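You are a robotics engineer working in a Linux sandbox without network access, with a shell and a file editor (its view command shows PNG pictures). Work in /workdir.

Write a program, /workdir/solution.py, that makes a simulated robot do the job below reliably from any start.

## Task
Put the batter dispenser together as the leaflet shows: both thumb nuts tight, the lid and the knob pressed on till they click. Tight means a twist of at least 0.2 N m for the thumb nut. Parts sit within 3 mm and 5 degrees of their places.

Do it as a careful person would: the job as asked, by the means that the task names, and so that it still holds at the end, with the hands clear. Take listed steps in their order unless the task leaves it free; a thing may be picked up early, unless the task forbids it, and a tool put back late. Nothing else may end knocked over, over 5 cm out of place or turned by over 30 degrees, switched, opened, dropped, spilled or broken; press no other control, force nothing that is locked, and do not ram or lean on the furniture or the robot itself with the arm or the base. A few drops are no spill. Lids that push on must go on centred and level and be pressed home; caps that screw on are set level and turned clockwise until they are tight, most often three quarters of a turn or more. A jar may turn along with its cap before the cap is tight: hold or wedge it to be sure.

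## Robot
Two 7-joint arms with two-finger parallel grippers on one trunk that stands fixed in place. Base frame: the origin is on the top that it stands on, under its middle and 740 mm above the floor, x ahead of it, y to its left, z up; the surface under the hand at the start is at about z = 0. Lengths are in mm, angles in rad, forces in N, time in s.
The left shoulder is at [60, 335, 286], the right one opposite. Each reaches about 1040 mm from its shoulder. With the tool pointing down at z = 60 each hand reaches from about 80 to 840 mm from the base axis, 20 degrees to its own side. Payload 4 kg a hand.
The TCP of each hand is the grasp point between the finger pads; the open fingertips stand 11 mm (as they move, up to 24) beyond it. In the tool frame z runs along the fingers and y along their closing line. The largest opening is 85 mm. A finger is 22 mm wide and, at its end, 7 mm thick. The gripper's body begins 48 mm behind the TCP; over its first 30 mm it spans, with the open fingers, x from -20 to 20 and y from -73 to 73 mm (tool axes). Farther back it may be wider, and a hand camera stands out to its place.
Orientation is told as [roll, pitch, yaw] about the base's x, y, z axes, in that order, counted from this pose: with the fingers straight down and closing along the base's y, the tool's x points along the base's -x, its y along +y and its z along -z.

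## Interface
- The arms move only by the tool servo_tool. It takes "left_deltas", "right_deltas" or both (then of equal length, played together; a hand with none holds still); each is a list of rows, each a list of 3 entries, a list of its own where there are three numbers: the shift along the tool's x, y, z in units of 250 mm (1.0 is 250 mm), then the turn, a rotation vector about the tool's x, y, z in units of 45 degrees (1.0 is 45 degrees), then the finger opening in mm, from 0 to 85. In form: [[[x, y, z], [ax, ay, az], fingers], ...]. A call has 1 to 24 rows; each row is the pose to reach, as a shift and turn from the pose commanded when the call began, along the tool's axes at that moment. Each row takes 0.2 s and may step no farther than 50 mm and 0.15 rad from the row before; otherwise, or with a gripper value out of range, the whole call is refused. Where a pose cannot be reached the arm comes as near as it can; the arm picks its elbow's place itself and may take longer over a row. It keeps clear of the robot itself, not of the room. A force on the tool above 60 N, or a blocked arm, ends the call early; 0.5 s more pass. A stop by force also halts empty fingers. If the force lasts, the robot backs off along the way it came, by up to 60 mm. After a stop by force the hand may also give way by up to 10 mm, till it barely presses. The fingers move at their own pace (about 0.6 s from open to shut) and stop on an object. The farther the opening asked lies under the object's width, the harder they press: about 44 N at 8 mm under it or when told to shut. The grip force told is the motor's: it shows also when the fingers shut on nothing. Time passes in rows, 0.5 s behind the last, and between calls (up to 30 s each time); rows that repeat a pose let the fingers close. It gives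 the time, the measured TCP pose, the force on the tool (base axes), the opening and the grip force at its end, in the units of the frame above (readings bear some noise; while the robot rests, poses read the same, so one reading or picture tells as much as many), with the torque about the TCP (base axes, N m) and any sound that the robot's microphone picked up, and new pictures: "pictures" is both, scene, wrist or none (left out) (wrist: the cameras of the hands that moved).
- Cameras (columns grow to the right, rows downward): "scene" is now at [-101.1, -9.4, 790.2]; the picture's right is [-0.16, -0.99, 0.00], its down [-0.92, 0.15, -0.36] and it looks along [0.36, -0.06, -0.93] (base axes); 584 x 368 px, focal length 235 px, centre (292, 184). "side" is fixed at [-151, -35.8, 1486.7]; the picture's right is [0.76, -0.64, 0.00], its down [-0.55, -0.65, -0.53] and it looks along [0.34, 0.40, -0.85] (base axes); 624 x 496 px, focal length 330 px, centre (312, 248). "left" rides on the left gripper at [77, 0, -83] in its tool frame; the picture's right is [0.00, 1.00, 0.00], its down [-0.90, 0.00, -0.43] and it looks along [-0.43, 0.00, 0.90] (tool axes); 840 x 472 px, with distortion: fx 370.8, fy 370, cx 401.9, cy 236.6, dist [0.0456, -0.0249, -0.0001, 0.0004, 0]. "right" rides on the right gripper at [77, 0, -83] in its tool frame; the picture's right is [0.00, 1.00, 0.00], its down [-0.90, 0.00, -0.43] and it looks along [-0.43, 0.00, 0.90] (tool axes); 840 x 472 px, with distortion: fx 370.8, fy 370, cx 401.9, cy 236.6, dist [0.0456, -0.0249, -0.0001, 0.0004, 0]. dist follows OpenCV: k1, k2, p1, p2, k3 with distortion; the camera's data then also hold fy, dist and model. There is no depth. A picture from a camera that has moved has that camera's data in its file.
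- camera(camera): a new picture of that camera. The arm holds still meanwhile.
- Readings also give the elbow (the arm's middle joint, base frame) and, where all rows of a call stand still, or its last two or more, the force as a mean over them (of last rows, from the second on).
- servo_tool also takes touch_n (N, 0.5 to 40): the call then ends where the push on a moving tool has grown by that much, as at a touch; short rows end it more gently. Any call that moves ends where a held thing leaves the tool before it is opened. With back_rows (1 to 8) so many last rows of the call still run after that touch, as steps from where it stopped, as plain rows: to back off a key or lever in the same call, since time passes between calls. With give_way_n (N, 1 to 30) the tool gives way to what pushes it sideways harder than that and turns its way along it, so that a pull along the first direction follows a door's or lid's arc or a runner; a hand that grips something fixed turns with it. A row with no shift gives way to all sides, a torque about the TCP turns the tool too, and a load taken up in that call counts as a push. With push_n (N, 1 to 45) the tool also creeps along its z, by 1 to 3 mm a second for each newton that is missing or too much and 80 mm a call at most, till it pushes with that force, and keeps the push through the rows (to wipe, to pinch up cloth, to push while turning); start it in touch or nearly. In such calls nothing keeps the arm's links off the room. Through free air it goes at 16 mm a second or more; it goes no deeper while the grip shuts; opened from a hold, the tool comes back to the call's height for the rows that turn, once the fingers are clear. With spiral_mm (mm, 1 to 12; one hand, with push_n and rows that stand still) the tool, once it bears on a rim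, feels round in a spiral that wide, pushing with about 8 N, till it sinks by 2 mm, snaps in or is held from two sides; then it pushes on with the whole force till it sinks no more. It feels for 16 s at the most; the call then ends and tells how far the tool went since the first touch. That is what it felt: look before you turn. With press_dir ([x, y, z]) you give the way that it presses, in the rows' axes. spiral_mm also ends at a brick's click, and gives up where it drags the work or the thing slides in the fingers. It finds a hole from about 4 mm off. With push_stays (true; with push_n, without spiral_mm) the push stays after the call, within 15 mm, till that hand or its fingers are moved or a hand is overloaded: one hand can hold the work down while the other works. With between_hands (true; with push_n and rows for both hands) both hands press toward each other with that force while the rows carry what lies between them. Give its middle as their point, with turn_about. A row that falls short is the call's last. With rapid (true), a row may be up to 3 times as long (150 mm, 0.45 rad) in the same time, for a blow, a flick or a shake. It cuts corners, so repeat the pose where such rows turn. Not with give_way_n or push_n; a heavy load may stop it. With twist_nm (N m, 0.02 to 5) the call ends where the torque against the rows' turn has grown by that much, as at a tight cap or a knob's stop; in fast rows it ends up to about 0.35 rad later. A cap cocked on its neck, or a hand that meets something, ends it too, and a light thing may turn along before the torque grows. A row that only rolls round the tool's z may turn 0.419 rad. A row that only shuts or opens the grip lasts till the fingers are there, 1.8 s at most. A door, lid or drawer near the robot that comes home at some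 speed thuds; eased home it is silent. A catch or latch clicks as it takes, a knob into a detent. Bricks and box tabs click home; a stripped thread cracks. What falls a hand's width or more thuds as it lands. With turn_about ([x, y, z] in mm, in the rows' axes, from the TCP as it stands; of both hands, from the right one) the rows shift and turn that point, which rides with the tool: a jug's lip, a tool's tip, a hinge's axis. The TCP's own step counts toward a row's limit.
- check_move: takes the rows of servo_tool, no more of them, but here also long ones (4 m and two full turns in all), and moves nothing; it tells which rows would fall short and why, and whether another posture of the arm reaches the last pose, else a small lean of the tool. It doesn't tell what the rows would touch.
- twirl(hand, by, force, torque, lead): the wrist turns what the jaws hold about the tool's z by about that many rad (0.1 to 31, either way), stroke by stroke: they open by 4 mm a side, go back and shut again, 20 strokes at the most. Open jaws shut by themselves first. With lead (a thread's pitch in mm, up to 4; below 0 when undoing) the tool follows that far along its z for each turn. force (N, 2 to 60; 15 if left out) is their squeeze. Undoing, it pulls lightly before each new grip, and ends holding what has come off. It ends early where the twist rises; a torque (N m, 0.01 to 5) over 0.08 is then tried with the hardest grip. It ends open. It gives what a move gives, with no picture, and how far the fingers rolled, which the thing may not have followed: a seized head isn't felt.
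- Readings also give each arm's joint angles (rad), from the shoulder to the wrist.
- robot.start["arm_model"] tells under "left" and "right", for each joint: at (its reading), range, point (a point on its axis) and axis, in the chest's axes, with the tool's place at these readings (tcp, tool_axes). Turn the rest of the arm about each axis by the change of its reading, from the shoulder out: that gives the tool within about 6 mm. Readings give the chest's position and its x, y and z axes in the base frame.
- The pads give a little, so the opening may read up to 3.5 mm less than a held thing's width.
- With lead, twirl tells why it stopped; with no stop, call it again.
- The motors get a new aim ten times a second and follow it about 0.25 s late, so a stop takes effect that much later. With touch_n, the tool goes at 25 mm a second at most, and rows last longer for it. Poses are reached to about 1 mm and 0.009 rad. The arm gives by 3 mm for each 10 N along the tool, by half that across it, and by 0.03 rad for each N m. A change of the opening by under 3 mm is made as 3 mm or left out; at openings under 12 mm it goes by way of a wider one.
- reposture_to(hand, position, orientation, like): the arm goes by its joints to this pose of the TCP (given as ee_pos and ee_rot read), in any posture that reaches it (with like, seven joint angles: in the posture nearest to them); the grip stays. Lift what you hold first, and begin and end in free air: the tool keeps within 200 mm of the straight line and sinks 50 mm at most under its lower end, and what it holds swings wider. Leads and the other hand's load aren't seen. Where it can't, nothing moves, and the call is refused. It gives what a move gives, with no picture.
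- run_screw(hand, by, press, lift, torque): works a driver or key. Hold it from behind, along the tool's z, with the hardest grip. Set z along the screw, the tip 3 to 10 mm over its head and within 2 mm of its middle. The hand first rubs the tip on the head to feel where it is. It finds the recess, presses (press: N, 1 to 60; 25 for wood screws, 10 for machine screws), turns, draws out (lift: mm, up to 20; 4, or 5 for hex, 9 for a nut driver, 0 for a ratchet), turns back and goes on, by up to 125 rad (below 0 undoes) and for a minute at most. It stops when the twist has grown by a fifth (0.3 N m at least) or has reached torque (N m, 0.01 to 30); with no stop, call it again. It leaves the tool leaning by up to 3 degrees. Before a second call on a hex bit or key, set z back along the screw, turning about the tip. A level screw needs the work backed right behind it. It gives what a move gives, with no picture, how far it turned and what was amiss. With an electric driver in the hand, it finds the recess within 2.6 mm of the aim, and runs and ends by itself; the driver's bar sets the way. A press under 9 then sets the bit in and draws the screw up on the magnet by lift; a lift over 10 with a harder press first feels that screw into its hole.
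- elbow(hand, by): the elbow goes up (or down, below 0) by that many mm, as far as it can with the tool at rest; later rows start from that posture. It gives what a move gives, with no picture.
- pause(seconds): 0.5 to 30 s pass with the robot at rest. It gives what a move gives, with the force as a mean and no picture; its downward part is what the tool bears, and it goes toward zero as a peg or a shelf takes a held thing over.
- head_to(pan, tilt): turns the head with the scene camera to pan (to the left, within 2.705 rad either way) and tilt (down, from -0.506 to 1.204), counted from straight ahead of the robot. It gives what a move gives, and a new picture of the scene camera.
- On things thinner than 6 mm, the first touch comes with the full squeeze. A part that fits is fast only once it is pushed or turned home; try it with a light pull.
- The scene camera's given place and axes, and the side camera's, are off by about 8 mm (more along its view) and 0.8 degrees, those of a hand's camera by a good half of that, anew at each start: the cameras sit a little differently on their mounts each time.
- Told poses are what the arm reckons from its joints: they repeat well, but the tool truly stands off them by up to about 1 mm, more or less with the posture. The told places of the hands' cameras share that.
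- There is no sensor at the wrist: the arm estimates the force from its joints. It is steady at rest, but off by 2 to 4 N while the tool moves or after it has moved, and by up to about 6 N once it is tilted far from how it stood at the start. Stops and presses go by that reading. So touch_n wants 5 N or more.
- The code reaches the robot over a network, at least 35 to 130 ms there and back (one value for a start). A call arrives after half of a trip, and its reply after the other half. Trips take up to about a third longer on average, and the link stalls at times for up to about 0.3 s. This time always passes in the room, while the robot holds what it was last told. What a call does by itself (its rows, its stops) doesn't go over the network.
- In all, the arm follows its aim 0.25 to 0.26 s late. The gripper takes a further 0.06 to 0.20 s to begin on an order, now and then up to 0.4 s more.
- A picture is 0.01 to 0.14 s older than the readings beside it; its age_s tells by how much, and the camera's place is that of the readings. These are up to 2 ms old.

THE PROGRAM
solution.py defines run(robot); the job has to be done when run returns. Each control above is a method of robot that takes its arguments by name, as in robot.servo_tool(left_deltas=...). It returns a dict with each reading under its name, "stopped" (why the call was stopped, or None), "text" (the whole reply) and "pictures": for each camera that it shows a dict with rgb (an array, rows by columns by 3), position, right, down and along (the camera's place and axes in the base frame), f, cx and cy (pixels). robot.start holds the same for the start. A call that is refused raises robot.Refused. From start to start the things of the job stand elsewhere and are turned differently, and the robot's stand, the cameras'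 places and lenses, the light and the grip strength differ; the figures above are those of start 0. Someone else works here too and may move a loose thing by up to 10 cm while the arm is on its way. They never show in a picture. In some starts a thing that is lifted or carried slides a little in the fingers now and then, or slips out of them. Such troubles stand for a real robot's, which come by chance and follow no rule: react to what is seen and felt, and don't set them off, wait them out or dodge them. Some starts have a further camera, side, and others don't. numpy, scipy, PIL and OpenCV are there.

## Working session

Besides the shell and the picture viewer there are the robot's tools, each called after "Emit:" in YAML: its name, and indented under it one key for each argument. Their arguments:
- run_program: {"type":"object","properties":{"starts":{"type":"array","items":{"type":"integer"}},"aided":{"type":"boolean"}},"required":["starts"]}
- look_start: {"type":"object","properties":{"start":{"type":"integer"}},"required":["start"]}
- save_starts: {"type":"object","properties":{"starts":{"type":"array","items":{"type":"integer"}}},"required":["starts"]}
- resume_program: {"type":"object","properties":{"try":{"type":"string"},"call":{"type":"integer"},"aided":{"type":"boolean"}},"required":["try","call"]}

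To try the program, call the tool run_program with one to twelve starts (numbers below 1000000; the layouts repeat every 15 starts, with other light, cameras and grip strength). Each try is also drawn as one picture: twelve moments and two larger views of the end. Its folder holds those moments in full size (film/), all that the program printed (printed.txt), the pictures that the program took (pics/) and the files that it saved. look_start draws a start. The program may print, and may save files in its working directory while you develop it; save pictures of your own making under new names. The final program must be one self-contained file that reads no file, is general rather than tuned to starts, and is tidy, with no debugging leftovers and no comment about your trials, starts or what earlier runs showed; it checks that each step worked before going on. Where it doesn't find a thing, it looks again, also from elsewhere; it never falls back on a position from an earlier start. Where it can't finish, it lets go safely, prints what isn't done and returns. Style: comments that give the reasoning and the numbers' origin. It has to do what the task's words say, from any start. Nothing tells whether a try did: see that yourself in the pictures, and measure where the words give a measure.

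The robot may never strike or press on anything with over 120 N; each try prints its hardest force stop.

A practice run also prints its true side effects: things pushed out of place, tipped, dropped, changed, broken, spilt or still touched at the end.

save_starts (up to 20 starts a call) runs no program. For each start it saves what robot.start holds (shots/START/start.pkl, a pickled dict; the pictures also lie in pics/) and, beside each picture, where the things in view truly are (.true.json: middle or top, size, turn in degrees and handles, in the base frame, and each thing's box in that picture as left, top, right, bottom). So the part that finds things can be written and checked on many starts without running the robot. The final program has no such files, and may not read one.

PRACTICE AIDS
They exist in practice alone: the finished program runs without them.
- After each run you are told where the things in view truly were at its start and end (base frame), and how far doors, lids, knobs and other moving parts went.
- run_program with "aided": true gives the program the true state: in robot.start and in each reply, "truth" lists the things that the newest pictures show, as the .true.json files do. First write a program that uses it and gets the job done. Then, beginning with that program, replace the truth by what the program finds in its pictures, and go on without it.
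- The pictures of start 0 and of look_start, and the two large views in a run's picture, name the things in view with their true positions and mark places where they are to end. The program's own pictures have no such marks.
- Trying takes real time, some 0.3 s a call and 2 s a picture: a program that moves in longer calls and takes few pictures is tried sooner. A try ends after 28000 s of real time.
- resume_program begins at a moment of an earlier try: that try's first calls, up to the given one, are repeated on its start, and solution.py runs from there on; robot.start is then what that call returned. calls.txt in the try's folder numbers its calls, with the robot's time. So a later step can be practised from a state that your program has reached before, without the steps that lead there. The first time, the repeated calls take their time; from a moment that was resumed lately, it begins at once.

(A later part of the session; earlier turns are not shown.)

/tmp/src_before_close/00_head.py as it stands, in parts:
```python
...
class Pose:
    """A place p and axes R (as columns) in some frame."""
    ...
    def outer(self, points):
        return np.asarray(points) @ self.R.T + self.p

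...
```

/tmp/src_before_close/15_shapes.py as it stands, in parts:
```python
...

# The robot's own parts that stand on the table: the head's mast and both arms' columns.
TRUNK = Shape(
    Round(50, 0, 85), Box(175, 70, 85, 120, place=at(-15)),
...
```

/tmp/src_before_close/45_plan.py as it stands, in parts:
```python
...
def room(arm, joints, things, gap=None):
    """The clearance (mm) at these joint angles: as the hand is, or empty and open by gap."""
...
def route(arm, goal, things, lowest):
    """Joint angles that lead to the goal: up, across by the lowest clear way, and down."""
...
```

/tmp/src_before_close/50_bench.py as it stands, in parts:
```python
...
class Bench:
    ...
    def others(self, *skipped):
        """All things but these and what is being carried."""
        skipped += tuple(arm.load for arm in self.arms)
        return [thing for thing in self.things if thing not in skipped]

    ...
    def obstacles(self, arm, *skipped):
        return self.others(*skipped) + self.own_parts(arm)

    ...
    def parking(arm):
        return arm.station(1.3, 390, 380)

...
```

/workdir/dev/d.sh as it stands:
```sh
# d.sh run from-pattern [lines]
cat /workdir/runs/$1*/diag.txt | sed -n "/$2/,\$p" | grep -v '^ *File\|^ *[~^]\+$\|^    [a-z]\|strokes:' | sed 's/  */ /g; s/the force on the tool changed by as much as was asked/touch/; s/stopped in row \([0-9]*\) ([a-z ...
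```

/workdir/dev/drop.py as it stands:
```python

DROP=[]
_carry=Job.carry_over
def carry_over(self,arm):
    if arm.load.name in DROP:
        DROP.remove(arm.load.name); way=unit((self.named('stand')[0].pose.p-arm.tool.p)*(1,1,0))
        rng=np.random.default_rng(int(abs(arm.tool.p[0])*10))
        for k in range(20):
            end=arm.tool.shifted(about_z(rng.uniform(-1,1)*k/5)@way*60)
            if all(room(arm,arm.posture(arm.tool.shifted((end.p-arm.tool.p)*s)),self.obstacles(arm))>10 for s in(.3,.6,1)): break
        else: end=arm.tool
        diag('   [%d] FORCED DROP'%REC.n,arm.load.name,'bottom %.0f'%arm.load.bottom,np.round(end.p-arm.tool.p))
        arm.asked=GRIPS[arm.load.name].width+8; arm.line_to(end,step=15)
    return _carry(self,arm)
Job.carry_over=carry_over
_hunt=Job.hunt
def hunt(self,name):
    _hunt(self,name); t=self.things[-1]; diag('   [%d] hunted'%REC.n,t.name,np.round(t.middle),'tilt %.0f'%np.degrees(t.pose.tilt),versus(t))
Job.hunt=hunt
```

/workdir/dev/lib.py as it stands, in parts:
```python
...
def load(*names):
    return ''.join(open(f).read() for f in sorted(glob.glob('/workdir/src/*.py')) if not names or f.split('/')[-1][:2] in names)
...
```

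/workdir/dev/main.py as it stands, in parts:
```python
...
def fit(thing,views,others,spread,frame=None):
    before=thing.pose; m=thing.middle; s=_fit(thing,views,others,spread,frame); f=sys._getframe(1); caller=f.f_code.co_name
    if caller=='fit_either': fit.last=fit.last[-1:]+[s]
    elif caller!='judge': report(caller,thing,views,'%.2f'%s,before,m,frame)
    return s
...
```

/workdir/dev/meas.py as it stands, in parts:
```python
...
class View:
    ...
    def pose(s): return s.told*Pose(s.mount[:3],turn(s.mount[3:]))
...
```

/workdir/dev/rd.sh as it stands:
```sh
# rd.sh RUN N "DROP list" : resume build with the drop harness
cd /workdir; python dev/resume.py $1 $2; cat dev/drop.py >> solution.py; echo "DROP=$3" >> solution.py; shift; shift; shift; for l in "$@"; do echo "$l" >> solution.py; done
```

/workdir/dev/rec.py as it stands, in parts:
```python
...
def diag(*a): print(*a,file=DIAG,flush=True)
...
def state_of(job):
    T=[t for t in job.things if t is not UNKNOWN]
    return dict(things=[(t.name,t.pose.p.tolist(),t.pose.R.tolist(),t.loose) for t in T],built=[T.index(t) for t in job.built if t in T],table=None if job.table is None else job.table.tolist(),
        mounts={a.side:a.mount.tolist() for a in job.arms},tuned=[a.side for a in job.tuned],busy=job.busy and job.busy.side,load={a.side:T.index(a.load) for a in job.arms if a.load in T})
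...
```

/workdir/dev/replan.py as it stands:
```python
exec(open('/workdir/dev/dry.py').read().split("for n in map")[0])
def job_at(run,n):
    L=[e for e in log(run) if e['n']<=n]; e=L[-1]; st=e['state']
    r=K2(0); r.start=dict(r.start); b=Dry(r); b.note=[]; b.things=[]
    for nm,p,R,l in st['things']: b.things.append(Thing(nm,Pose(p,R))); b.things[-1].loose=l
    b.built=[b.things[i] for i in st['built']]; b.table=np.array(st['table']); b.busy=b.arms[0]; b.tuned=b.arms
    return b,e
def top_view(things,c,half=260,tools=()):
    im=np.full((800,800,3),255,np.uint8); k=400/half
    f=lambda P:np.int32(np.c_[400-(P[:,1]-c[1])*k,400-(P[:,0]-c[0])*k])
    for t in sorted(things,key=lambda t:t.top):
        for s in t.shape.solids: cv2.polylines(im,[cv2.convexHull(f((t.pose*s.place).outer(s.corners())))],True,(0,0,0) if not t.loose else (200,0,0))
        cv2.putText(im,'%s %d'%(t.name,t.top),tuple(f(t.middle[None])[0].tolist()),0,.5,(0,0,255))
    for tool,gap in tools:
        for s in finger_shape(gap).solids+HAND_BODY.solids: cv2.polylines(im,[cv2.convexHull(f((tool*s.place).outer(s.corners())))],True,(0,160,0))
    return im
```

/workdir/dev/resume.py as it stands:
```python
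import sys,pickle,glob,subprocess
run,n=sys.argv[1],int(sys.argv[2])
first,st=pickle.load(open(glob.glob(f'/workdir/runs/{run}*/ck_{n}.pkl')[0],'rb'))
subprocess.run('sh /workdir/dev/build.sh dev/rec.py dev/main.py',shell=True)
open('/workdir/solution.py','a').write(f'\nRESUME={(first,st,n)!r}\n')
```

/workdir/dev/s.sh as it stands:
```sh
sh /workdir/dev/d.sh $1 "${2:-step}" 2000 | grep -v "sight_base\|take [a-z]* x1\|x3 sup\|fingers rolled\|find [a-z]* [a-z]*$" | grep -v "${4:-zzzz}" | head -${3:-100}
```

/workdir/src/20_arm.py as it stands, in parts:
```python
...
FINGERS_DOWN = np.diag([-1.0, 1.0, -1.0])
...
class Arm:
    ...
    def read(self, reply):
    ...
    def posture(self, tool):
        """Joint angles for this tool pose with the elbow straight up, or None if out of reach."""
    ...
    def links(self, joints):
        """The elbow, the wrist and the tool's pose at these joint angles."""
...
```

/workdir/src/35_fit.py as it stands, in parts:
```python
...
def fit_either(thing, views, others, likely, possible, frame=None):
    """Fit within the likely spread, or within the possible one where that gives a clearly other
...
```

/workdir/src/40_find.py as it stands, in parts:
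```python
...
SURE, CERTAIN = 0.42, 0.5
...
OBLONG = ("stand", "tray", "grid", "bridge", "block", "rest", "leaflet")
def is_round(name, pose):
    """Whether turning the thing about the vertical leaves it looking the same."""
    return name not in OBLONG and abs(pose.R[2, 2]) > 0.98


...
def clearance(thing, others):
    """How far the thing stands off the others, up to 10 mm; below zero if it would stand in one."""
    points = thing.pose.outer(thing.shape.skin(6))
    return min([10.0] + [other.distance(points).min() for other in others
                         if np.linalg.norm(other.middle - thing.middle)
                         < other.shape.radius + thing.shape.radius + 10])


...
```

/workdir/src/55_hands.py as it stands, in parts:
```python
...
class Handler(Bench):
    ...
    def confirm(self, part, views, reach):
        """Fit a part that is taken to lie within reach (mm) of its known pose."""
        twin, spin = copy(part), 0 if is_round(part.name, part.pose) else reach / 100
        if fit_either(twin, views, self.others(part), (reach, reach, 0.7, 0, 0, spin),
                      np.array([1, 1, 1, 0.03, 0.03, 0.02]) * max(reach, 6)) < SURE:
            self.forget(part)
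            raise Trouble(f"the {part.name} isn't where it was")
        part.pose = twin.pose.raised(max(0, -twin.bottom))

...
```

View /workdir/runs/044_start104/film.png

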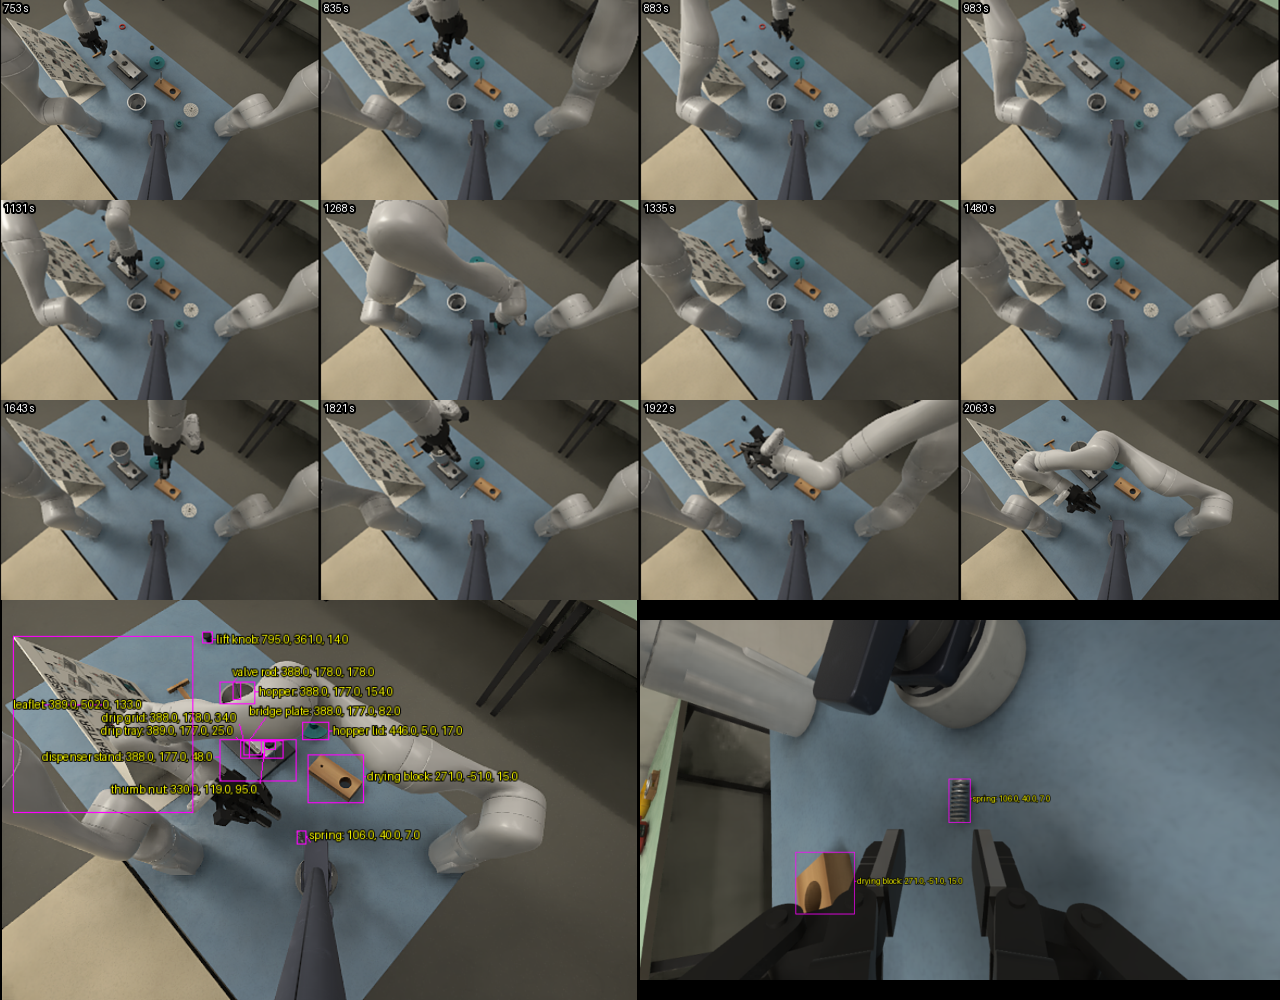

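```bash
cd /workdir; python - <<'E'
exec(open('/workdir/dev/replan.py').read())
np.set_printoptions(suppress=True,precision=2,linewidth=200)
b,e=job_at('044',824); a=b.arms[1]
for e in log('044'):
    if 819<=e['n']<=845:
        r=e['read']; tool=Pose(r['right_ee_pos'],Rotation.from_euler('xyz',r['right_ee_rot']).as_matrix()@FINGERS_DOWN)
        print(e['n'],e['tag'],np.array(r['right_joint angles']),tool.p,np.array(r['right_ee_rot']),a.posture(tool))
s=pickle.load(open('shots/0/start.pkl','rb'))
print([j['range'] for j in s['arm_model']['right']['joints']] if 'joints' in s['arm_model']['right'] else s['arm_model']['right'])
E
sed -n 820,830p runs/044_start104/calls.txt | tr '\n' ';'; grep "\[826\] NOTE" runs/044_start104/diag.txt
```

```text
820 hunt [ 0.93  0.71 -0.07  1.84 -0.56  0.87  2.38] [162.1  73.   74.3] [ 0.   0.5 -0.2] [ 0.98  0.71  0.    1.84 -0.61  0.9   2.42]
821 hunt [ 0.81  0.61 -0.1   2.12 -0.59  0.75  2.55] [144.9 -15.1  74.9] [ 0.   0.5 -0.2] [ 0.89  0.6   0.    2.12 -0.65  0.78  2.61]
823 take [ 0.8   0.78 -0.14  1.7  -0.32  1.18  2.75] [187.7  11.7  91.8] [0.09 0.62 0.37] [ 0.89  0.77  0.    1.7  -0.41  1.21  2.84]
824 take [ 0.94  0.86 -0.16  1.49 -0.36  1.25  2.6 ] [159.7  96.5  91.8] [0.09 0.62 0.37] [ 1.03  0.85  0.    1.5  -0.46  1.28  2.69]
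825 take [ 1.23  1.14 -0.02  1.08 -0.19  1.72  2.19] [133.1  83.1  61.9] [-0.61  0.59  0.06] [ 1.25  1.14  0.    1.08 -0.21  1.72  2.2 ]
{'at': [0.74089, 0.35325, -0.0644, 1.48213, 0.02304, 1.30463, 2.33438], 'range': [[-3.05433, 3.05433], [-2.19911, 2.19911], [-3.05433, 3.05433], [0.03491, 2.53073], [-3.05433, 3.05433], [-2.04204, 2.04204], [-3.05433, 3.05433]], 'point': [[60.0, -330.0, -128.3], [63.6, -334.0, 0.0], [121.6, -289.5, 197.4], [170.8, -236.0, 394.9], [305.3, -86.2, 340.7], [375.9, -12.2, 313.1], [376.1, -11.8, 145.6]], 'axis': [[0.0, 0.0, 1.0], [-0.6749, 0.7379, 0.0], [-0.2553, -0.2335, -0.9382], [-0.7181, 0.6956, 0.0223], [-0.6675, -0.6974, 0.2608], [-0.7224, 0.6915, 0.0001], [-0.0015, -0.0017, 1.0]], 'slides': [False, False, False, False, False, False, False], 'tcp': [376.3, -11.5, 3.6], 'tool_axes': [[-1.0, 0.0, -0.0015], [0.0, 1.0, 0.0017], [0.0015, 0.0017, -1.0]]}
820 2016.5 s servo_tool;821 2018.4 s servo_tool;822 2020.2 s servo_tool;823 2022.2 s servo_tool;824 2023.6 s servo_tool;825 2025.0 s servo_tool;826 2026.0 s servo_tool;827 2031.7 s servo_tool;828 2034.0 s servo_tool;829 2034.8 s servo_tool;830 2035.9 s servo_tool;   [826] NOTE right hand out of reach, approached as far as the arm can: row 3 (row 3: joint 6 at its end (1 is at the shoulder); short by 13.0 mm and 0.105 rad) | z 59.0 F [0.5, 2.3, 3.1] M [0.18, 0.0, 0.05] gap 28.9
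```

```bash
cd /workdir; cat src/35_fit.py | sed -n 60,150p; sed -n 150,231p src/40_find.py
```

```text
        offsets = np.arange(-2 * reach - 1, 2 * reach + 2) / 2
        merit = here * (here >= right) * (here > left) * np.exp(-0.5 * (offsets / reach) ** 2)
        best = np.arange(len(merit)), merit.argmax(1)
        left, here, right = left[best], here[best], right[best]
        miss = offsets[best[1]] + 0.25 * (left - right) / np.minimum(left - 2 * here + right, -1e-6)
        miss = np.where(merit[best] > 0, miss, reach)
        sharp = ramp(here - 1.5 * self.view.grain, 0, 0.5) * (merit[best] > 0)
        return miss, sharp / (1 + (1.5 * miss / reach) ** 2) ** 2

    def support(self):
        """The share of the points that lie on an edge of the picture."""
        return float(self.peaks(2)[1].mean())


# Steps spread evenly over six dimensions, for the rough search of a fit.
TRIALS = np.vstack([np.zeros(6), np.random.default_rng(0).uniform(-1, 1, (1200, 6))])

# The errors of neighbouring edge points go together, so a whole view counts only as much as
# 25 points that are each good to half a pixel.
VIEW_WEIGHT = 25 / 0.5 ** 2


def fit(thing, views, others, spread, frame=None):
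    """Move the thing onto its edges in the views; return the support that it finds (0 to 1).

    spread tells how far it may be off: three shifts (mm) along the axes of frame and three turns
    (rad) about them. Without a frame these are the base's axes through the thing's middle.
    """
    frame = frame or Pose(thing.middle)
    lever = np.cross(frame.R.T, thing.middle - frame.p).T
    basis = np.block([[frame.R, lever], [np.zeros((3, 3)), frame.R]]) * spread
    moved = np.zeros(6)

    def sightings():
        return [e for e in (Edges(view, thing, others) for view in views) if e.share > 0.1]

    edges = sightings()
    for scale in (1.0, 0.5, 0.2) if edges else ():
        merit = 0
        for e in edges:
            e.lay_out()
            moves = (scale * TRIALS) @ (e.by_thing @ basis).T
            reach = int(min(np.abs(moves).max(), 60)) + 2
            sharp = np.sqrt(ramp(e.slopes(reach) - e.view.grain, 0, 2)).astype(np.float32)
            sharp = cv2.GaussianBlur(sharp, (0, 1), 0.5 + reach / 6)
            columns = np.rint(2 * (moves + reach)).astype(int).clip(0, 4 * reach)
            merit = merit + e.share * sharp[np.arange(len(sharp)), columns].mean(1)
        step = scale * TRIALS[np.argmax(merit * (1 - 0.02 * scale * (TRIALS ** 2).sum(1)))]
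        thing.nudge(basis @ step)
        moved += step
    edges = sightings()
    for reach in (3, 2, 2, 2) if edges else ():
        normal, pull = np.eye(6), -moved
        for e in edges:
            miss, weight = e.peaks(reach)
            rows, weight = e.by_thing @ basis, weight * VIEW_WEIGHT * e.share / len(weight)
            normal, pull = normal + rows.T * weight @ rows, pull + rows.T @ (weight * miss)
        step = np.linalg.solve(normal, pull)
        thing.nudge(basis @ step)
        moved += step
    if not edges:
        return 0.0
    return float(np.average([e.support() for e in edges], weights=[e.share for e in edges]))


def fit_either(thing, views, others, likely, possible, frame=None):
    """Fit within the likely spread, or within the possible one where that gives a clearly other
    pose with clearly more support: more freedom always finds a little more."""
    twin = copy(thing)
    support = fit(thing, views, others, likely, frame)
    rival = fit(twin, views, others, possible, frame)
    corners = thing.shape.corners
    change = np.linalg.norm(twin.pose.outer(corners) - thing.pose.outer(corners), axis=1).max()
    if rival > support + 0.08 and (change > 2 or support < 0.4):
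        thing.pose, support = twin.pose, rival
    return support


def scan(thing, views, others):
    """Shift the thing over the table, by up to half its radius, to where the pictures change most
    across its edges and least along them. Returns how well they do there (0 to 1)."""
    steps = np.linspace(-0.5, 0.5, 21) * thing.shape.radius
    shifts, merit = grid_of(steps, steps, [0]), np.zeros(len(steps) ** 2)
    for e in (Edges(view, thing, others) for view in views):
        if e.share > 0.1:
            e.lay_out()
            view, some = e.view, slice(None, None, len(e.points) // 120 + 1)
            pixels = view.project(shifts[:, None] + thing.pose.outer(e.points[some]))
            half = max(1.5, thing.shape.radius / 35 / e.pixel)
            across, along = (np.linalg.norm(view.sample(view.tone, pixels + half * way[some])
                                            - view.sample(view.tone, pixels - half * way[some]), axis=2)
            twins.append(copy(thing))
            supports.append(fit(twins[-1], [view], others, (reach, reach, 0, 0, 0, spin)))
    if not twins:
        return 0.0
    spin = np.mean([rotvec_of(twin.pose.R @ thing.pose.R.T) for twin in twins], 0)
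    thing.nudge(np.r_[np.mean([twin.middle for twin in twins], 0) - thing.middle, spin])
    return float(np.mean(supports)) * (1 if len(twins) > 1 else 0.8)


def clearance(thing, others):
    """How far the thing stands off the others, up to 10 mm; below zero if it would stand in one."""
    points = thing.pose.outer(thing.shape.skin(6))
    return min([10.0] + [other.distance(points).min() for other in others
                         if np.linalg.norm(other.middle - thing.middle)
                         < other.shape.radius + thing.shape.radius + 10])


def find(sought, rests, views, table, area, others, floor=None):
    """Where in area the sought thing may lie, as (how sure from 0 to 1, thing), the surest first.

    floor is the one of the others on which it is looked for, if not on the table.
    """
    beside = [thing for thing in others if thing is not floor]
    masks, found = [open_ground(view, table, beside) for view in views], []
    for rest in rests:
        for merit, pose in candidates(sought, rest, views, masks, area, 8):
            thing = sought.placed(pose)
            support = judge(thing, views, others, max(8, thing.shape.radius / 9))
            # On or right beside another thing, that one's edges and shadow lend false support.
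            alone = np.interp(clearance(thing, beside), (-6, -2, 8), (0, 0.8, 1)) / (2 if floor else 1)
            found.append((support * ramp(merit, 0, 0.3) * alone, thing))
    return surest_first(found)


def identify(sought, rests, views, table, area, others, floor=None):
    """Like find, for close views of a small area: it tries every heading, and lets the part lean
    on its neighbours."""
    beside = [thing for thing in others if thing is not floor]
    masks, starts, found = [open_ground(view, table, beside) for view in views], [], []
    for rest in rests:
        for merit, pose in candidates(sought, rest, views, masks, area, 1, sectors=15):
            thing, coloured = sought.placed(pose), ramp(merit, 0, 0.3)
            starts.append((scan(thing, views, others) * coloured, thing, coloured))
    for _, thing, coloured in surest_first(starts)[:20]:
        spin = 0 if is_round(thing.name, thing.pose) else 1
        fit(thing, views, others, (5, 5, 0.5, 0, 0, 0.15 * spin))
        fit_either(thing, views, others, (3, 3, 0.5, 0, 0, 0.06 * spin), (6, 6, 8, 0.2, 0.2, 0.1))
        if thing.name == "rod":
            sort_out_ends(thing, views, others)
        sure = fit(thing, views, others, (1, 1, 1, *[0.02 * spin] * 3)) * coloured
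        # It has to be in plain sight, and to rest on something without standing in it.
        sure *= ramp(np.mean([Edges(view, thing, others).share for view in views]), 0.3, 0.65)
        sure *= np.interp(min(thing.bottom, clearance(thing, others)), (-8, -3, 3, 8), (0, 1, 1, 0))
        found.append((sure * (1 - brass_on_top(thing, views)), thing))
    return surest_first(found)


def sort_out_ends(rod, views, others):
    """Slide the rod along itself, or turn it end for end, as its collar and its lower tip show."""
    marks = Shape(Round(3.5, 2, 14), Round(8, 78, 81.3))
    rivals = [Thing("rod", rod.pose * Pose(UP * shift, about_y(flip)) * at(z=-72), marks)
              for flip in (0, np.pi) for shift in range(54, 91, 3)]
    rod.pose = max(rivals, key=lambda r: fit(r, views, others, (0, 0, 2, 0, 0, 0), r.pose)).pose


def brass_on_top(thing, views):
    """The share of a nut's top that shows brass, which belongs on its underside."""
    if thing.name != "nut":
        return 0.0
    top = thing.pose.outer(circle_samples(6, 18, 3)[:, :3])
    return np.mean([view.sample(view.layer("wood"), view.project(top)) * view.shows(top, [thing])
                    for view in views])


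def surest_first(found):
    return sorted(found, key=lambda entry: -entry[0])


def if_sure(found, least=SURE):
    """The surest of the finds, if it is sure enough."""
    return next((thing for sure, thing in surest_first(found)
                 if sure * TRUST.get(thing.name, 1) >= least), None)
```

```bash
cd /workdir; sed -n 1,18p src/40_find.py; grep -n "def nudge" -A8 src/10_solids.py; grep -n "OBLONG =" src/*.py; cat /tmp/t17.py
```

```text
# ---------------------------------------------------------------- finding things on the table

COLOURS = {
    "stand": "grey", "tray": "black", "grid": "white", "bridge": "grey", "nut": "black",
    "nozzle": "teal", "ring": "red", "hopper": "grey", "strainer": "white", "rod": "grey",
    "spring": "grey", "lid": "teal", "knob": "black", "block": "wood", "leaflet": "grey"}
# True fits find a support of 0.5 to 0.9, false ones mostly far less.
SURE, CERTAIN = 0.42, 0.5
TRUST = {"spring": 0.8}  # its coarse outline finds some support at any corner
OBLONG = ("stand", "tray", "grid", "bridge", "block", "rest", "leaflet")


def is_round(name, pose):
    """Whether turning the thing about the vertical leaves it looking the same."""
    return name not in OBLONG and abs(pose.R[2, 2]) > 0.98

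158:    def nudge(self, step):
159-        """Shift by the first three numbers and turn about the middle by the last three."""
160-        self.pose = self.pose.turned(step[3:], self.middle).shifted(step[:3])
src/40_find.py:12:OBLONG = ("stand", "tray", "grid", "bridge", "block", "rest", "leaflet")
exec(open('/workdir/dev/cases.py').read())
k=0; ims=[]
for i,(run,name,n0,n1,n2,t,start) in enumerate(drops()):
    if i%2!=int(sys.argv[1]): continue
    c=np.array(t['centre'],float)
    h,V=case(run,range(n1+1,n2+1),name); G=h.guesses(name,V,disc(c+(7,-5,0),25),identify); g=G[0][1]
    line='%s %s %d: %.2f t%d e%.1f'%(run[4:],name,t['tilt'],G[0][0],np.degrees(g.pose.tilt),np.linalg.norm(g.middle-c))
    R=[(s,x) for s,x in G if np.linalg.norm(x.pose.R[:,2]-g.pose.R[:,2])>.3 and name!='spring']
    if R: line+=' rival %.2f'%R[0][0]
    h.things.append(g); line+=' FALSE'
    for other in ('nut','spring','rod'):
        F=[x for s,x in h.guesses(other,V,disc(c,130))]
        if F:
            X=h.guesses(other,V,disc(F[0].middle,25),identify)
            if X:
                line+=' %s %.2f z%d'%(other,X[0][0],X[0][1].bottom)
                if X[0][0]>.42:
                    for v in V: ims.append(cv2.resize(draw(v,[X[0][1]],2,X[0][1].middle,int(max(100,2*1.3*X[0][1].shape.radius*370/np.linalg.norm(v.camera.p-c))),hidden=h.things),(240,240)))
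    print(line,flush=True)
if ims: sheet(ims[:40],8,'/workdir/pics/m%s.png'%sys.argv[1])
```

```bash
cd /workdir; python - <<'E'
p='src/35_fit.py'; s=open(p).read()
s=s.replace('''    moved = np.zeros(6)

    def sightings''','''    if thing.name not in OBLONG:
        # A round part's roll about its own axis doesn't show, so tilting it must not roll it.
        axis = thing.pose.R[:, 2]
        basis[3:, 3:5] -= np.outer(axis, axis @ basis[3:, 3:5])
    moved = np.zeros(6)

    def sightings''')
open(p,'w').write(s)
p='src/40_find.py'; s=open(p).read()
s=s.replace('''OBLONG = ("stand", "tray", "grid", "bridge", "block", "rest", "leaflet")
''','')
s=s.replace('''def find(sought''','''def free_tilt(thing, others):
    """How far (rad) the thing may be off its rest: much only if it has something to lean on."""
    return 0.2 if clearance(thing, others) < 10 else 0.04


def find(sought''')
s=s.replace('''        fit_either(thing, views, others, (3, 3, 0.5, 0, 0, 0.06 * spin), (6, 6, 8, 0.2, 0.2, 0.1))
''','''        tilt = free_tilt(thing, beside)
        fit_either(thing, views, others, (3, 3, 0.5, 0, 0, 0.06 * spin), (6, 6, 8, tilt, tilt, 0.1))
''')
open(p,'w').write(s)
p='src/15_shapes.py'; s=open(p).read()
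s=s.replace('''
# The robot's own parts that stand''','''OBLONG = ("stand", "tray", "grid", "bridge", "block", "rest", "leaflet")  # the rest are round

# The robot's own parts that stand''')
open(p,'w').write(s)
p='src/55_hands.py'; s=open(p).read()
s=s.replace('''        twin, spin = copy(part), 0 if is_round(part.name, part.pose) else reach / 100
        if fit_either(twin, views, self.others(part), (reach, reach, 0.7, 0, 0, spin),
                      np.array([1, 1, 1, 0.03, 0.03, 0.02]) * max(reach, 6)) < SURE:
''','''        twin, others, far = copy(part), self.others(part), max(reach, 6)
        spin, tilt = 0 if is_round(part.name, part.pose) else 0.01, free_tilt(part, others)
        if fit_either(twin, views, others, (reach, reach, 0.7, 0, 0, spin * reach),
                      (far, far, far, tilt, tilt, 2 * spin * far)) < SURE:
''')
open(p,'w').write(s)
E
cat > /tmp/t20.py <<'E'
exec(open('/workdir/dev/replan.py').read())
np.set_printoptions(suppress=True,precision=2,linewidth=200)
b,e=job_at('044',825); a=b.arms[1]; b.busy=a
for q in ([1.23,1.14,-.02,1.08,-.19,1.72,2.19],[1.3,1.25,-.02,0.85,-.19,2.04,2.0],[1.35,1.25,-.02,0.8,-.1,2.04,2.0]):
    a.joints=np.array(q); a.tool=a.links(a.joints)[2]; a.gap=29
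    print(a.tool.p,[(t.name,round(room(a,a.joints,[t]))) for t in b.obstacles(a) if room(a,a.joints,[t])<39])
    try: print(route(a,b.parking(a),b.obstacles(a),80))
    except Trouble as x: print(x)
E
python /tmp/t20.py
```

```text
[136.73  81.89  61.04] [('spring', 38), ('robot', 30), ('robot', 30)]
[array([ 1.15,  0.92,  0.  ,  1.14, -0.14,  1.89,  2.25]), array([-1.3 ,  0.18,  0.  ,  1.42, -0.  ,  1.54,  0.  ]), array([-1.3 ,  0.18,  0.  ,  1.42, -0.  ,  1.54,  0.  ])]
[114.18  83.19  97.51] [('leaflet', 21), ('robot', 10), ('robot', 14)]
[array([ 0.3 ,  0.3 ,  0.  ,  1.62, -0.  ,  1.23, -0.  ]), array([-1.3 ,  0.18,  0.  ,  1.42, -0.  ,  1.54,  0.  ]), array([-1.3 ,  0.18,  0.  ,  1.42, -0.  ,  1.54,  0.  ])]
[120.5   94.26  94.95] [('leaflet', 5), ('robot', 4), ('robot', 10)]
[array([0.84, 0.9 , 0.  , 1.25, 0.33, 1.89, 2.47]), array([-1.3 ,  0.18,  0.  ,  1.42, -0.  ,  1.54,  0.  ]), array([-1.3 ,  0.18,  0.  ,  1.42, -0.  ,  1.54,  0.  ])]
```

```bash
cd /workdir; cat >> dev/main.py <<'E'
_route=route
def route(arm,goal,things,lowest):
    try: return _route(arm,goal,things,lowest)
    except Trouble:
        diag('   [%d] NOROUTE'%REC.n,arm.side,np.round(arm.joints,2),'goal',np.round(goal.p),arm.posture(goal),'rooms',room(arm,arm.joints,things),room(arm,arm.posture(goal),things))
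        pickle.dump(dict(state=state_of(REC.job),side=arm.side,joints=arm.joints,gap=arm.gap,goal=(goal.p,goal.R),lowest=lowest,carry=arm.load and (arm.carry.p,arm.carry.R)),open('noroute_%d.pkl'%REC.n,'wb')); raise
E
python - <<'E'
p='/workdir/dev/main.py'; s=open(p).read()
s=s.replace("elif caller!='judge':","elif caller not in('judge','identify','<lambda>'):")
open(p,'w').write(s)
E
sh dev/rd.sh 043 703 "['spring','lid','knob']"
```

```text
(no output)
```

Emit:
resume_program:
  try: "043_start104"
  call: 701
  aided: true

```text
start 104: the program ran to its end; ended at 1975 s after 102 calls; force stops 2, the hardest at 60 N; side effects: bd rod is still touched; picture: runs/045_start104/film.png
truly, at the start (base frame, mm): dispenser stand middle [389.0, 177.0, 48.0], turned 45.0 degrees; drip tray middle [576.0, 188.0, 9.0], turned 64.0 degrees; drip grid middle [676.0, 365.0, 14.0], turned 47.0 degrees; bridge plate middle [551.0, 398.0, 18.0], turned 38.0 degrees; nozzle middle [69.0, -101.0, 30.0], turned -20.0 degrees; seal ring middle [732.0, 235.0, 4.0], turned -111.0 degrees; hopper middle [165.0, 101.0, 50.0], turned -63.0 degrees; strainer middle [152.0, -173.0, 14.0], turned 157.0 degrees; valve rod middle [299.0, -16.0, 72.0], turned 51.0 degrees; thumb nut middle [297.0, 73.0, 9.0], turned 32.0 degrees; thumb nut middle [576.0, 65.0, 9.0], turned -55.0 degrees; hopper lid middle [446.0, 5.0, 17.0], turned -27.0 degrees; lift knob middle [795.0, 361.0, 14.0], turned 159.0 degrees; leaflet middle [389.0, 502.0, 133.0], turned 42.0 degrees; drying block middle [271.0, -51.0, 15.0], turned 51.0 degrees; wooden rest middle [551.0, 398.0, 7.0], turned 38.0 degrees
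truly, at the end (base frame, mm): dispenser stand middle [388.0, 177.0, 48.0], turned 45.0 degrees; drip tray middle [389.0, 177.0, 25.0], turned 45.0 degrees; drip grid middle [388.0, 178.0, 34.0], turned 44.0 degrees; bridge plate middle [388.0, 177.0, 82.0], turned 44.0 degrees; nozzle middle [388.0, 177.0, 90.0], turned 44.0 degrees; hopper middle [388.0, 177.0, 154.0], turned -80.0 degrees; strainer middle [387.0, 178.0, 168.0], turned 177.0 degrees; valve rod middle [9.0, 303.0, 45.0], turned -18.0 degrees; thumb nut middle [447.0, 235.0, 95.0], turned 128.0 degrees; thumb nut middle [330.0, 119.0, 95.0], turned 90.0 degrees; hopper lid middle [446.0, 5.0, 17.0], turned -27.0 degrees; lift knob middle [795.0, 361.0, 14.0], turned 159.0 degrees; leaflet middle [389.0, 502.0, 133.0], turned 42.0 degrees
rod: the right arm was stopped on its way; trying again
rod: the rod isn't where it was; trying again
rod: no clear way for the left arm; trying again
rod: no clear way for the left arm; trying again
rod: no clear way for the left arm; trying again
rod: no clear way for the left arm; trying again
rod: no clear way for the left arm; trying again
FAILED after 9 Trouble('no clear way for the left arm')
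real 144 cpu 44 MB 200
```

```bash
cd /workdir; sh dev/s.sh 045 "== step 9" 40 "identify\|lambda\|find \|ident" | cut -c1-260
```

```text
== step 9 rod call 703 t 1728 real 0
 [716] hunted rod [291 50 11] tilt 87 err [-0.3 -0.3 2.7] truetilt 87
 [722] confirm rod x2 sup 0.55/0.57 moved [1.3 -1.4 -1.5] [0 0 -0] at [343.6 -1.7 5.8] tilt 87.3 err [1 -1.7 1.2] truetilt 87
 [728] took rod right lean 59 gap 7.3
 [731] REFUSED reposture_to it found no way there; nothing moved
 [736] NOTE stops so far: 1, the hardest at 60 N | z 412.9 F [-5.1, 12.4, 5.5] gap 7.3
 [736] NOTE r1: the force on the tool passed its limit at 60 N (the readings are from after the stop) | z 412.9 F [-5.1, 12.4, 5.5] gap 7.3
 [736] set_in raised Trouble: the right arm was stopped on its way
 [737] NOTE stops so far: 2, the hardest at 60 N | z 416.0 F [-37.4, 20.4, -1.8] gap 7.3
 [737] NOTE r2: the force on the tool passed its limit at 60 N (the readings are from after the stop) | z 416.0 F [-37.4, 20.4, -1.8] gap 7.3
 [737] REFUSED reposture_to it found no way there; nothing moved
 [738] NOTE stops so far: 2, the hardest at 60 N | z 391.0 F [-0.1, 0.0, 0.6] gap 6.8
 [739] NOTE stops so far: 2, the hardest at 60 N | z 379.3 F [0.8, -2.4, -0.7] gap 6.8
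 [740] NOTE stops so far: 2, the hardest at 60 N | z 375.9 F [1.0, 0.0, 0.6] gap 6.8
 [741] NOTE stops so far: 2, the hardest at 60 N | z 389.1 F [1.3, -0.8, 1.0] gap 6.8
 [742] NOTE stops so far: 2, the hardest at 60 N | z 416.8 F [1.4, -2.6, 0.4] gap 6.8
 [743] NOTE stops so far: 2, the hardest at 60 N | z 343.1 F [0.4, 0.6, 0.2] gap 6.8
 [743] REFUSED reposture_to it found no way there; nothing moved
 [744] NOTE stops so far: 2, the hardest at 60 N | z 266.5 F [0.0, 0.5, 1.1] gap 6.8
 [745] NOTE stops so far: 2, the hardest at 60 N | z 212.0 F [1.9, -2.0, 1.9] gap 6.8
 [746] NOTE stops so far: 2, the hardest at 60 N | z 184.2 F [1.3, -1.5, 3.3] gap 6.8
 [747] NOTE stops so far: 2, the hardest at 60 N | z 173.1 F [1.1, -1.0, -0.4] gap 6.8
 [748] NOTE stops so far: 2, the hardest at 60 N | z 173.5 F [0.9, -2.3, 0.8] gap 6.8
 [749] NOTE stops so far: 2, the hardest at 60 N | z 180.3 F [1.7, -0.8, 1.7] gap 6.8
 [750] NOTE stops so far: 2, the hardest at 60 N | z 186.3 F [-0.2, -1.3, -0.8] gap 6.8
 [751] NOTE stops so far: 2, the hardest at 60 N | z 193.4 F [0.4, -2.7, 2.6] gap 6.8
 [752] NOTE stops so far: 2, the hardest at 60 N | z 193.8 F [0.4, -2.6, 2.6] gap 6.8
 [752] check_load rod x1 sup 0.18/0.28 moved [-1.1 0.6 6 ] [0.1 0.7 0 ] at [30.9 249.6 66.5] tilt 0.9 err [-0.2 4.4 6.5] truetilt 6
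 [753] NOTE stops so far: 2, the hardest at 60 N | z 162.4 F [0.1, -2.0, 0.5] gap 6.8
 [754] NOTE stops so far: 2, the hardest at 60 N | z 163.7 F [0.1, -1.5, 0.6] gap 6.8
 [755] NOTE stops so far: 2, the hardest at 60 N | z 163.7 F [1.5, -0.2, 0.3] gap 6.8
 [756] NOTE stops so far: 2, the hardest at 60 N | z 133.2 F [1.6, -2.3, 2.6] gap 6.8
 [757] NOTE stops so far: 2, the hardest at 60 N | z 132.1 F [1.8, -2.0, 1.3] gap 16.1
 [758] NOTE stops so far: 2, the hardest at 60 N | z 179.3 F [1.1, -0.1, 1.6] gap 16.1
== step 9 rod call 758 t 1863 real 79
 [759] NOTE stops so far: 2, the hardest at 60 N | z 178.8 F [1.1, -0.2, 1.6] gap 28.1
 [760] NOTE stops so far: 2, the hardest at 60 N | z 303.9 F [1.5, -2.1, 1.7] gap 28.1
 [761] NOTE stops so far: 2, the hardest at 60 N | z 201.5 F [1.6, 0.3, 1.3] gap 28.1
 [762] NOTE stops so far: 2, the hardest at 60 N | z 201.3 F [1.5, 0.3, 1.3] gap 28.1
 [763] NOTE stops so far: 2, the hardest at 60 N | z 201.5 F [1.6, 0.3, 1.3] gap 28.1
```

View /workdir/runs/045_start104/film.png

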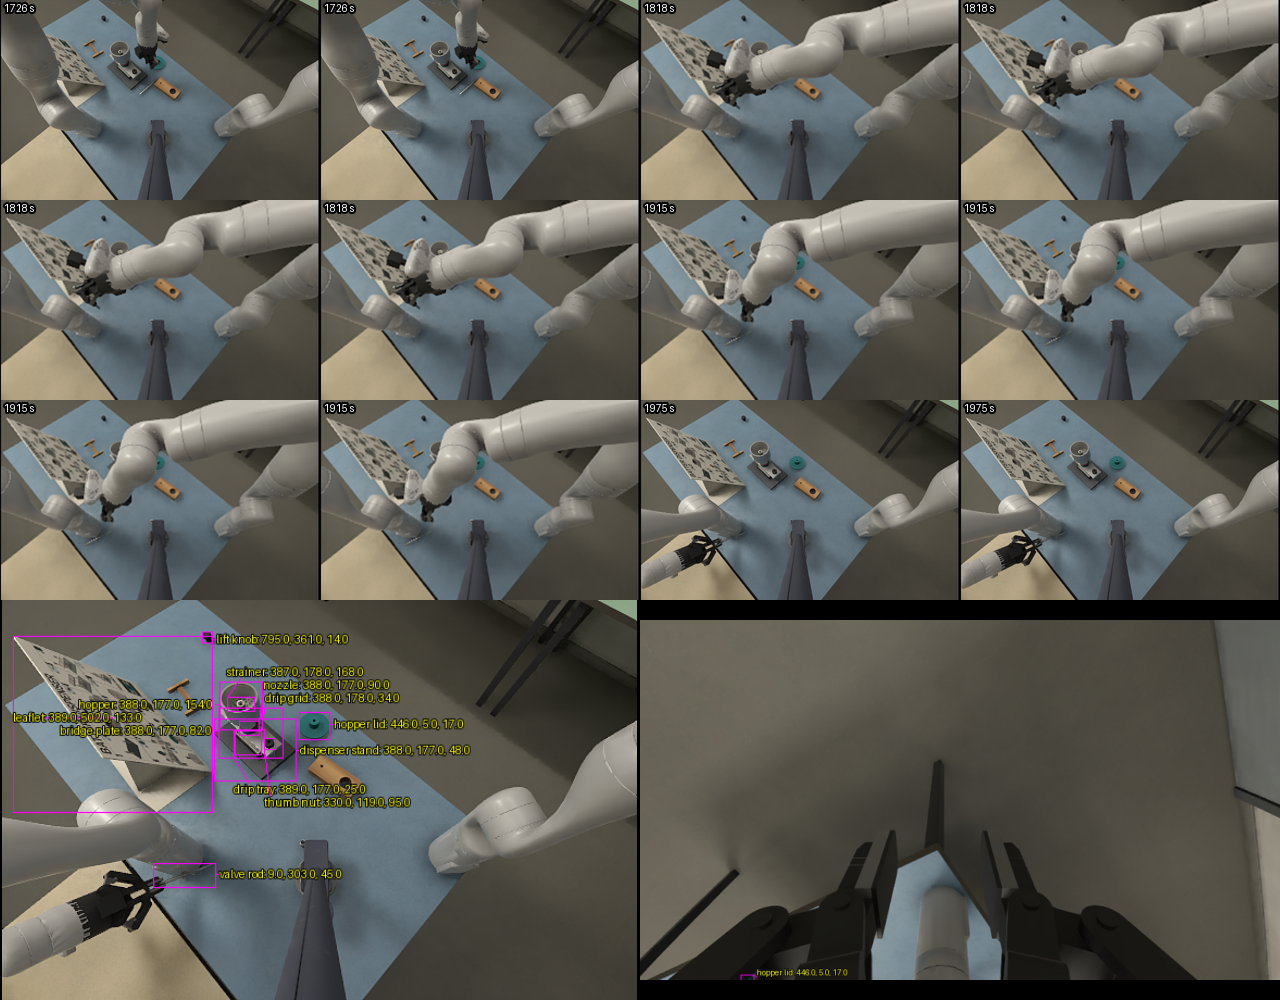

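```bash
cd /workdir; sed -n 726,745p runs/045_start104/calls.txt | tr '\n' ';'; ls runs/045_start104 runs/045_start104/film; grep -v "stops so far" runs/045_start104/diag.txt | grep "NOROUTE\|hunted\|took\|REFUS" | cut -c1-250
```

```text
726 1794.7 s servo_tool;727 1796.3 s servo_tool;728 1798.0 s reposture_to;729 1804.0 s reposture_to;730 1806.3 s servo_tool;731 1808.1 s servo_tool;732 1809.3 s servo_tool;733 1810.5 s servo_tool;734 1812.0 s servo_tool;735 1813.3 s servo_tool;736 1817.5 s servo_tool;737 1820.6 s servo_tool;738 1822.6 s servo_tool;739 1824.3 s servo_tool;740 1826.3 s servo_tool;741 1828.9 s reposture_to;742 1832.9 s servo_tool;743 1836.0 s servo_tool;744 1838.1 s servo_tool;745 1839.9 s servo_tool;runs/045_start104:
calls.txt
ck_703.pkl
ck_758.pkl
ck_766.pkl
diag.txt
film
film.png
log.pkl
noroute_797.pkl
noroute_798.pkl
noroute_799.pkl
noroute_800.pkl
noroute_801.pkl
noroute_802.pkl
pics
printed.txt
solution.py

runs/045_start104/film:
00_1726s.png
01_1726s.png
02_1818s.png
03_1818s.png
04_1818s.png
05_1818s.png
06_1915s.png
07_1915s.png
08_1915s.png
09_1915s.png
10_1975s.png
11_1975s.png
   [716] hunted rod [291.  50.  11.] tilt 87 err [-0.3 -0.3  2.7] truetilt 87
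   [728] took rod right lean 59 gap 7.3
   [731] REFUSED reposture_to it found no way there; nothing moved
   [737] REFUSED reposture_to it found no way there; nothing moved
   [743] REFUSED reposture_to it found no way there; nothing moved
   [777] hunted rod [ 10. 294.  12.] tilt 85 err [ 0.8 -0.7  5. ] truetilt 87
   [796] took rod left lean 46 gap 7.3
   [797] NOROUTE left [-2.45  0.76  0.1   2.39  0.08  0.73  0.51] goal [302. 263. 370.] [ 1.36 -0.44  0.    2.27  0.81  1.41 -1.78] rooms 2.5391275980253027 40.0
   [798] NOROUTE left [-2.44  0.73  0.11  2.39  0.09  0.76  0.51] goal [ 67.  97. 201.] [ 0.8   0.37  0.    2.18 -0.56  1.27  2.71] rooms 2.8023246789513294 28.323858099976896
   [799] NOROUTE left [-2.44  0.69  0.11  2.39  0.09  0.8   0.51] goal [ 67.  97. 201.] [ 0.8   0.37  0.    2.18 -0.56  1.27  2.71] rooms 2.714706672583297 28.323858099976896
   [800] NOROUTE left [-2.44  0.65  0.11  2.39  0.09  0.84  0.51] goal [ 67.  97. 201.] [ 0.8   0.37  0.    2.18 -0.56  1.27  2.71] rooms 2.7039807122559374 28.323858099976896
   [801] NOROUTE left [-2.46  0.62  0.09  2.38  0.1   0.87  0.49] goal [ 67.  97. 201.] [ 0.8   0.37  0.    2.18 -0.56  1.27  2.71] rooms 2.36817835794297 28.323858099976896
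   [802] NOROUTE left [-2.46  0.59  0.09  2.38  0.1   0.92  0.5 ] goal [ 67.  97. 201.] [ 0.8   0.37  0.    2.18 -0.56  1.27  2.71] rooms 2.182029659016507 28.323858099976896
```

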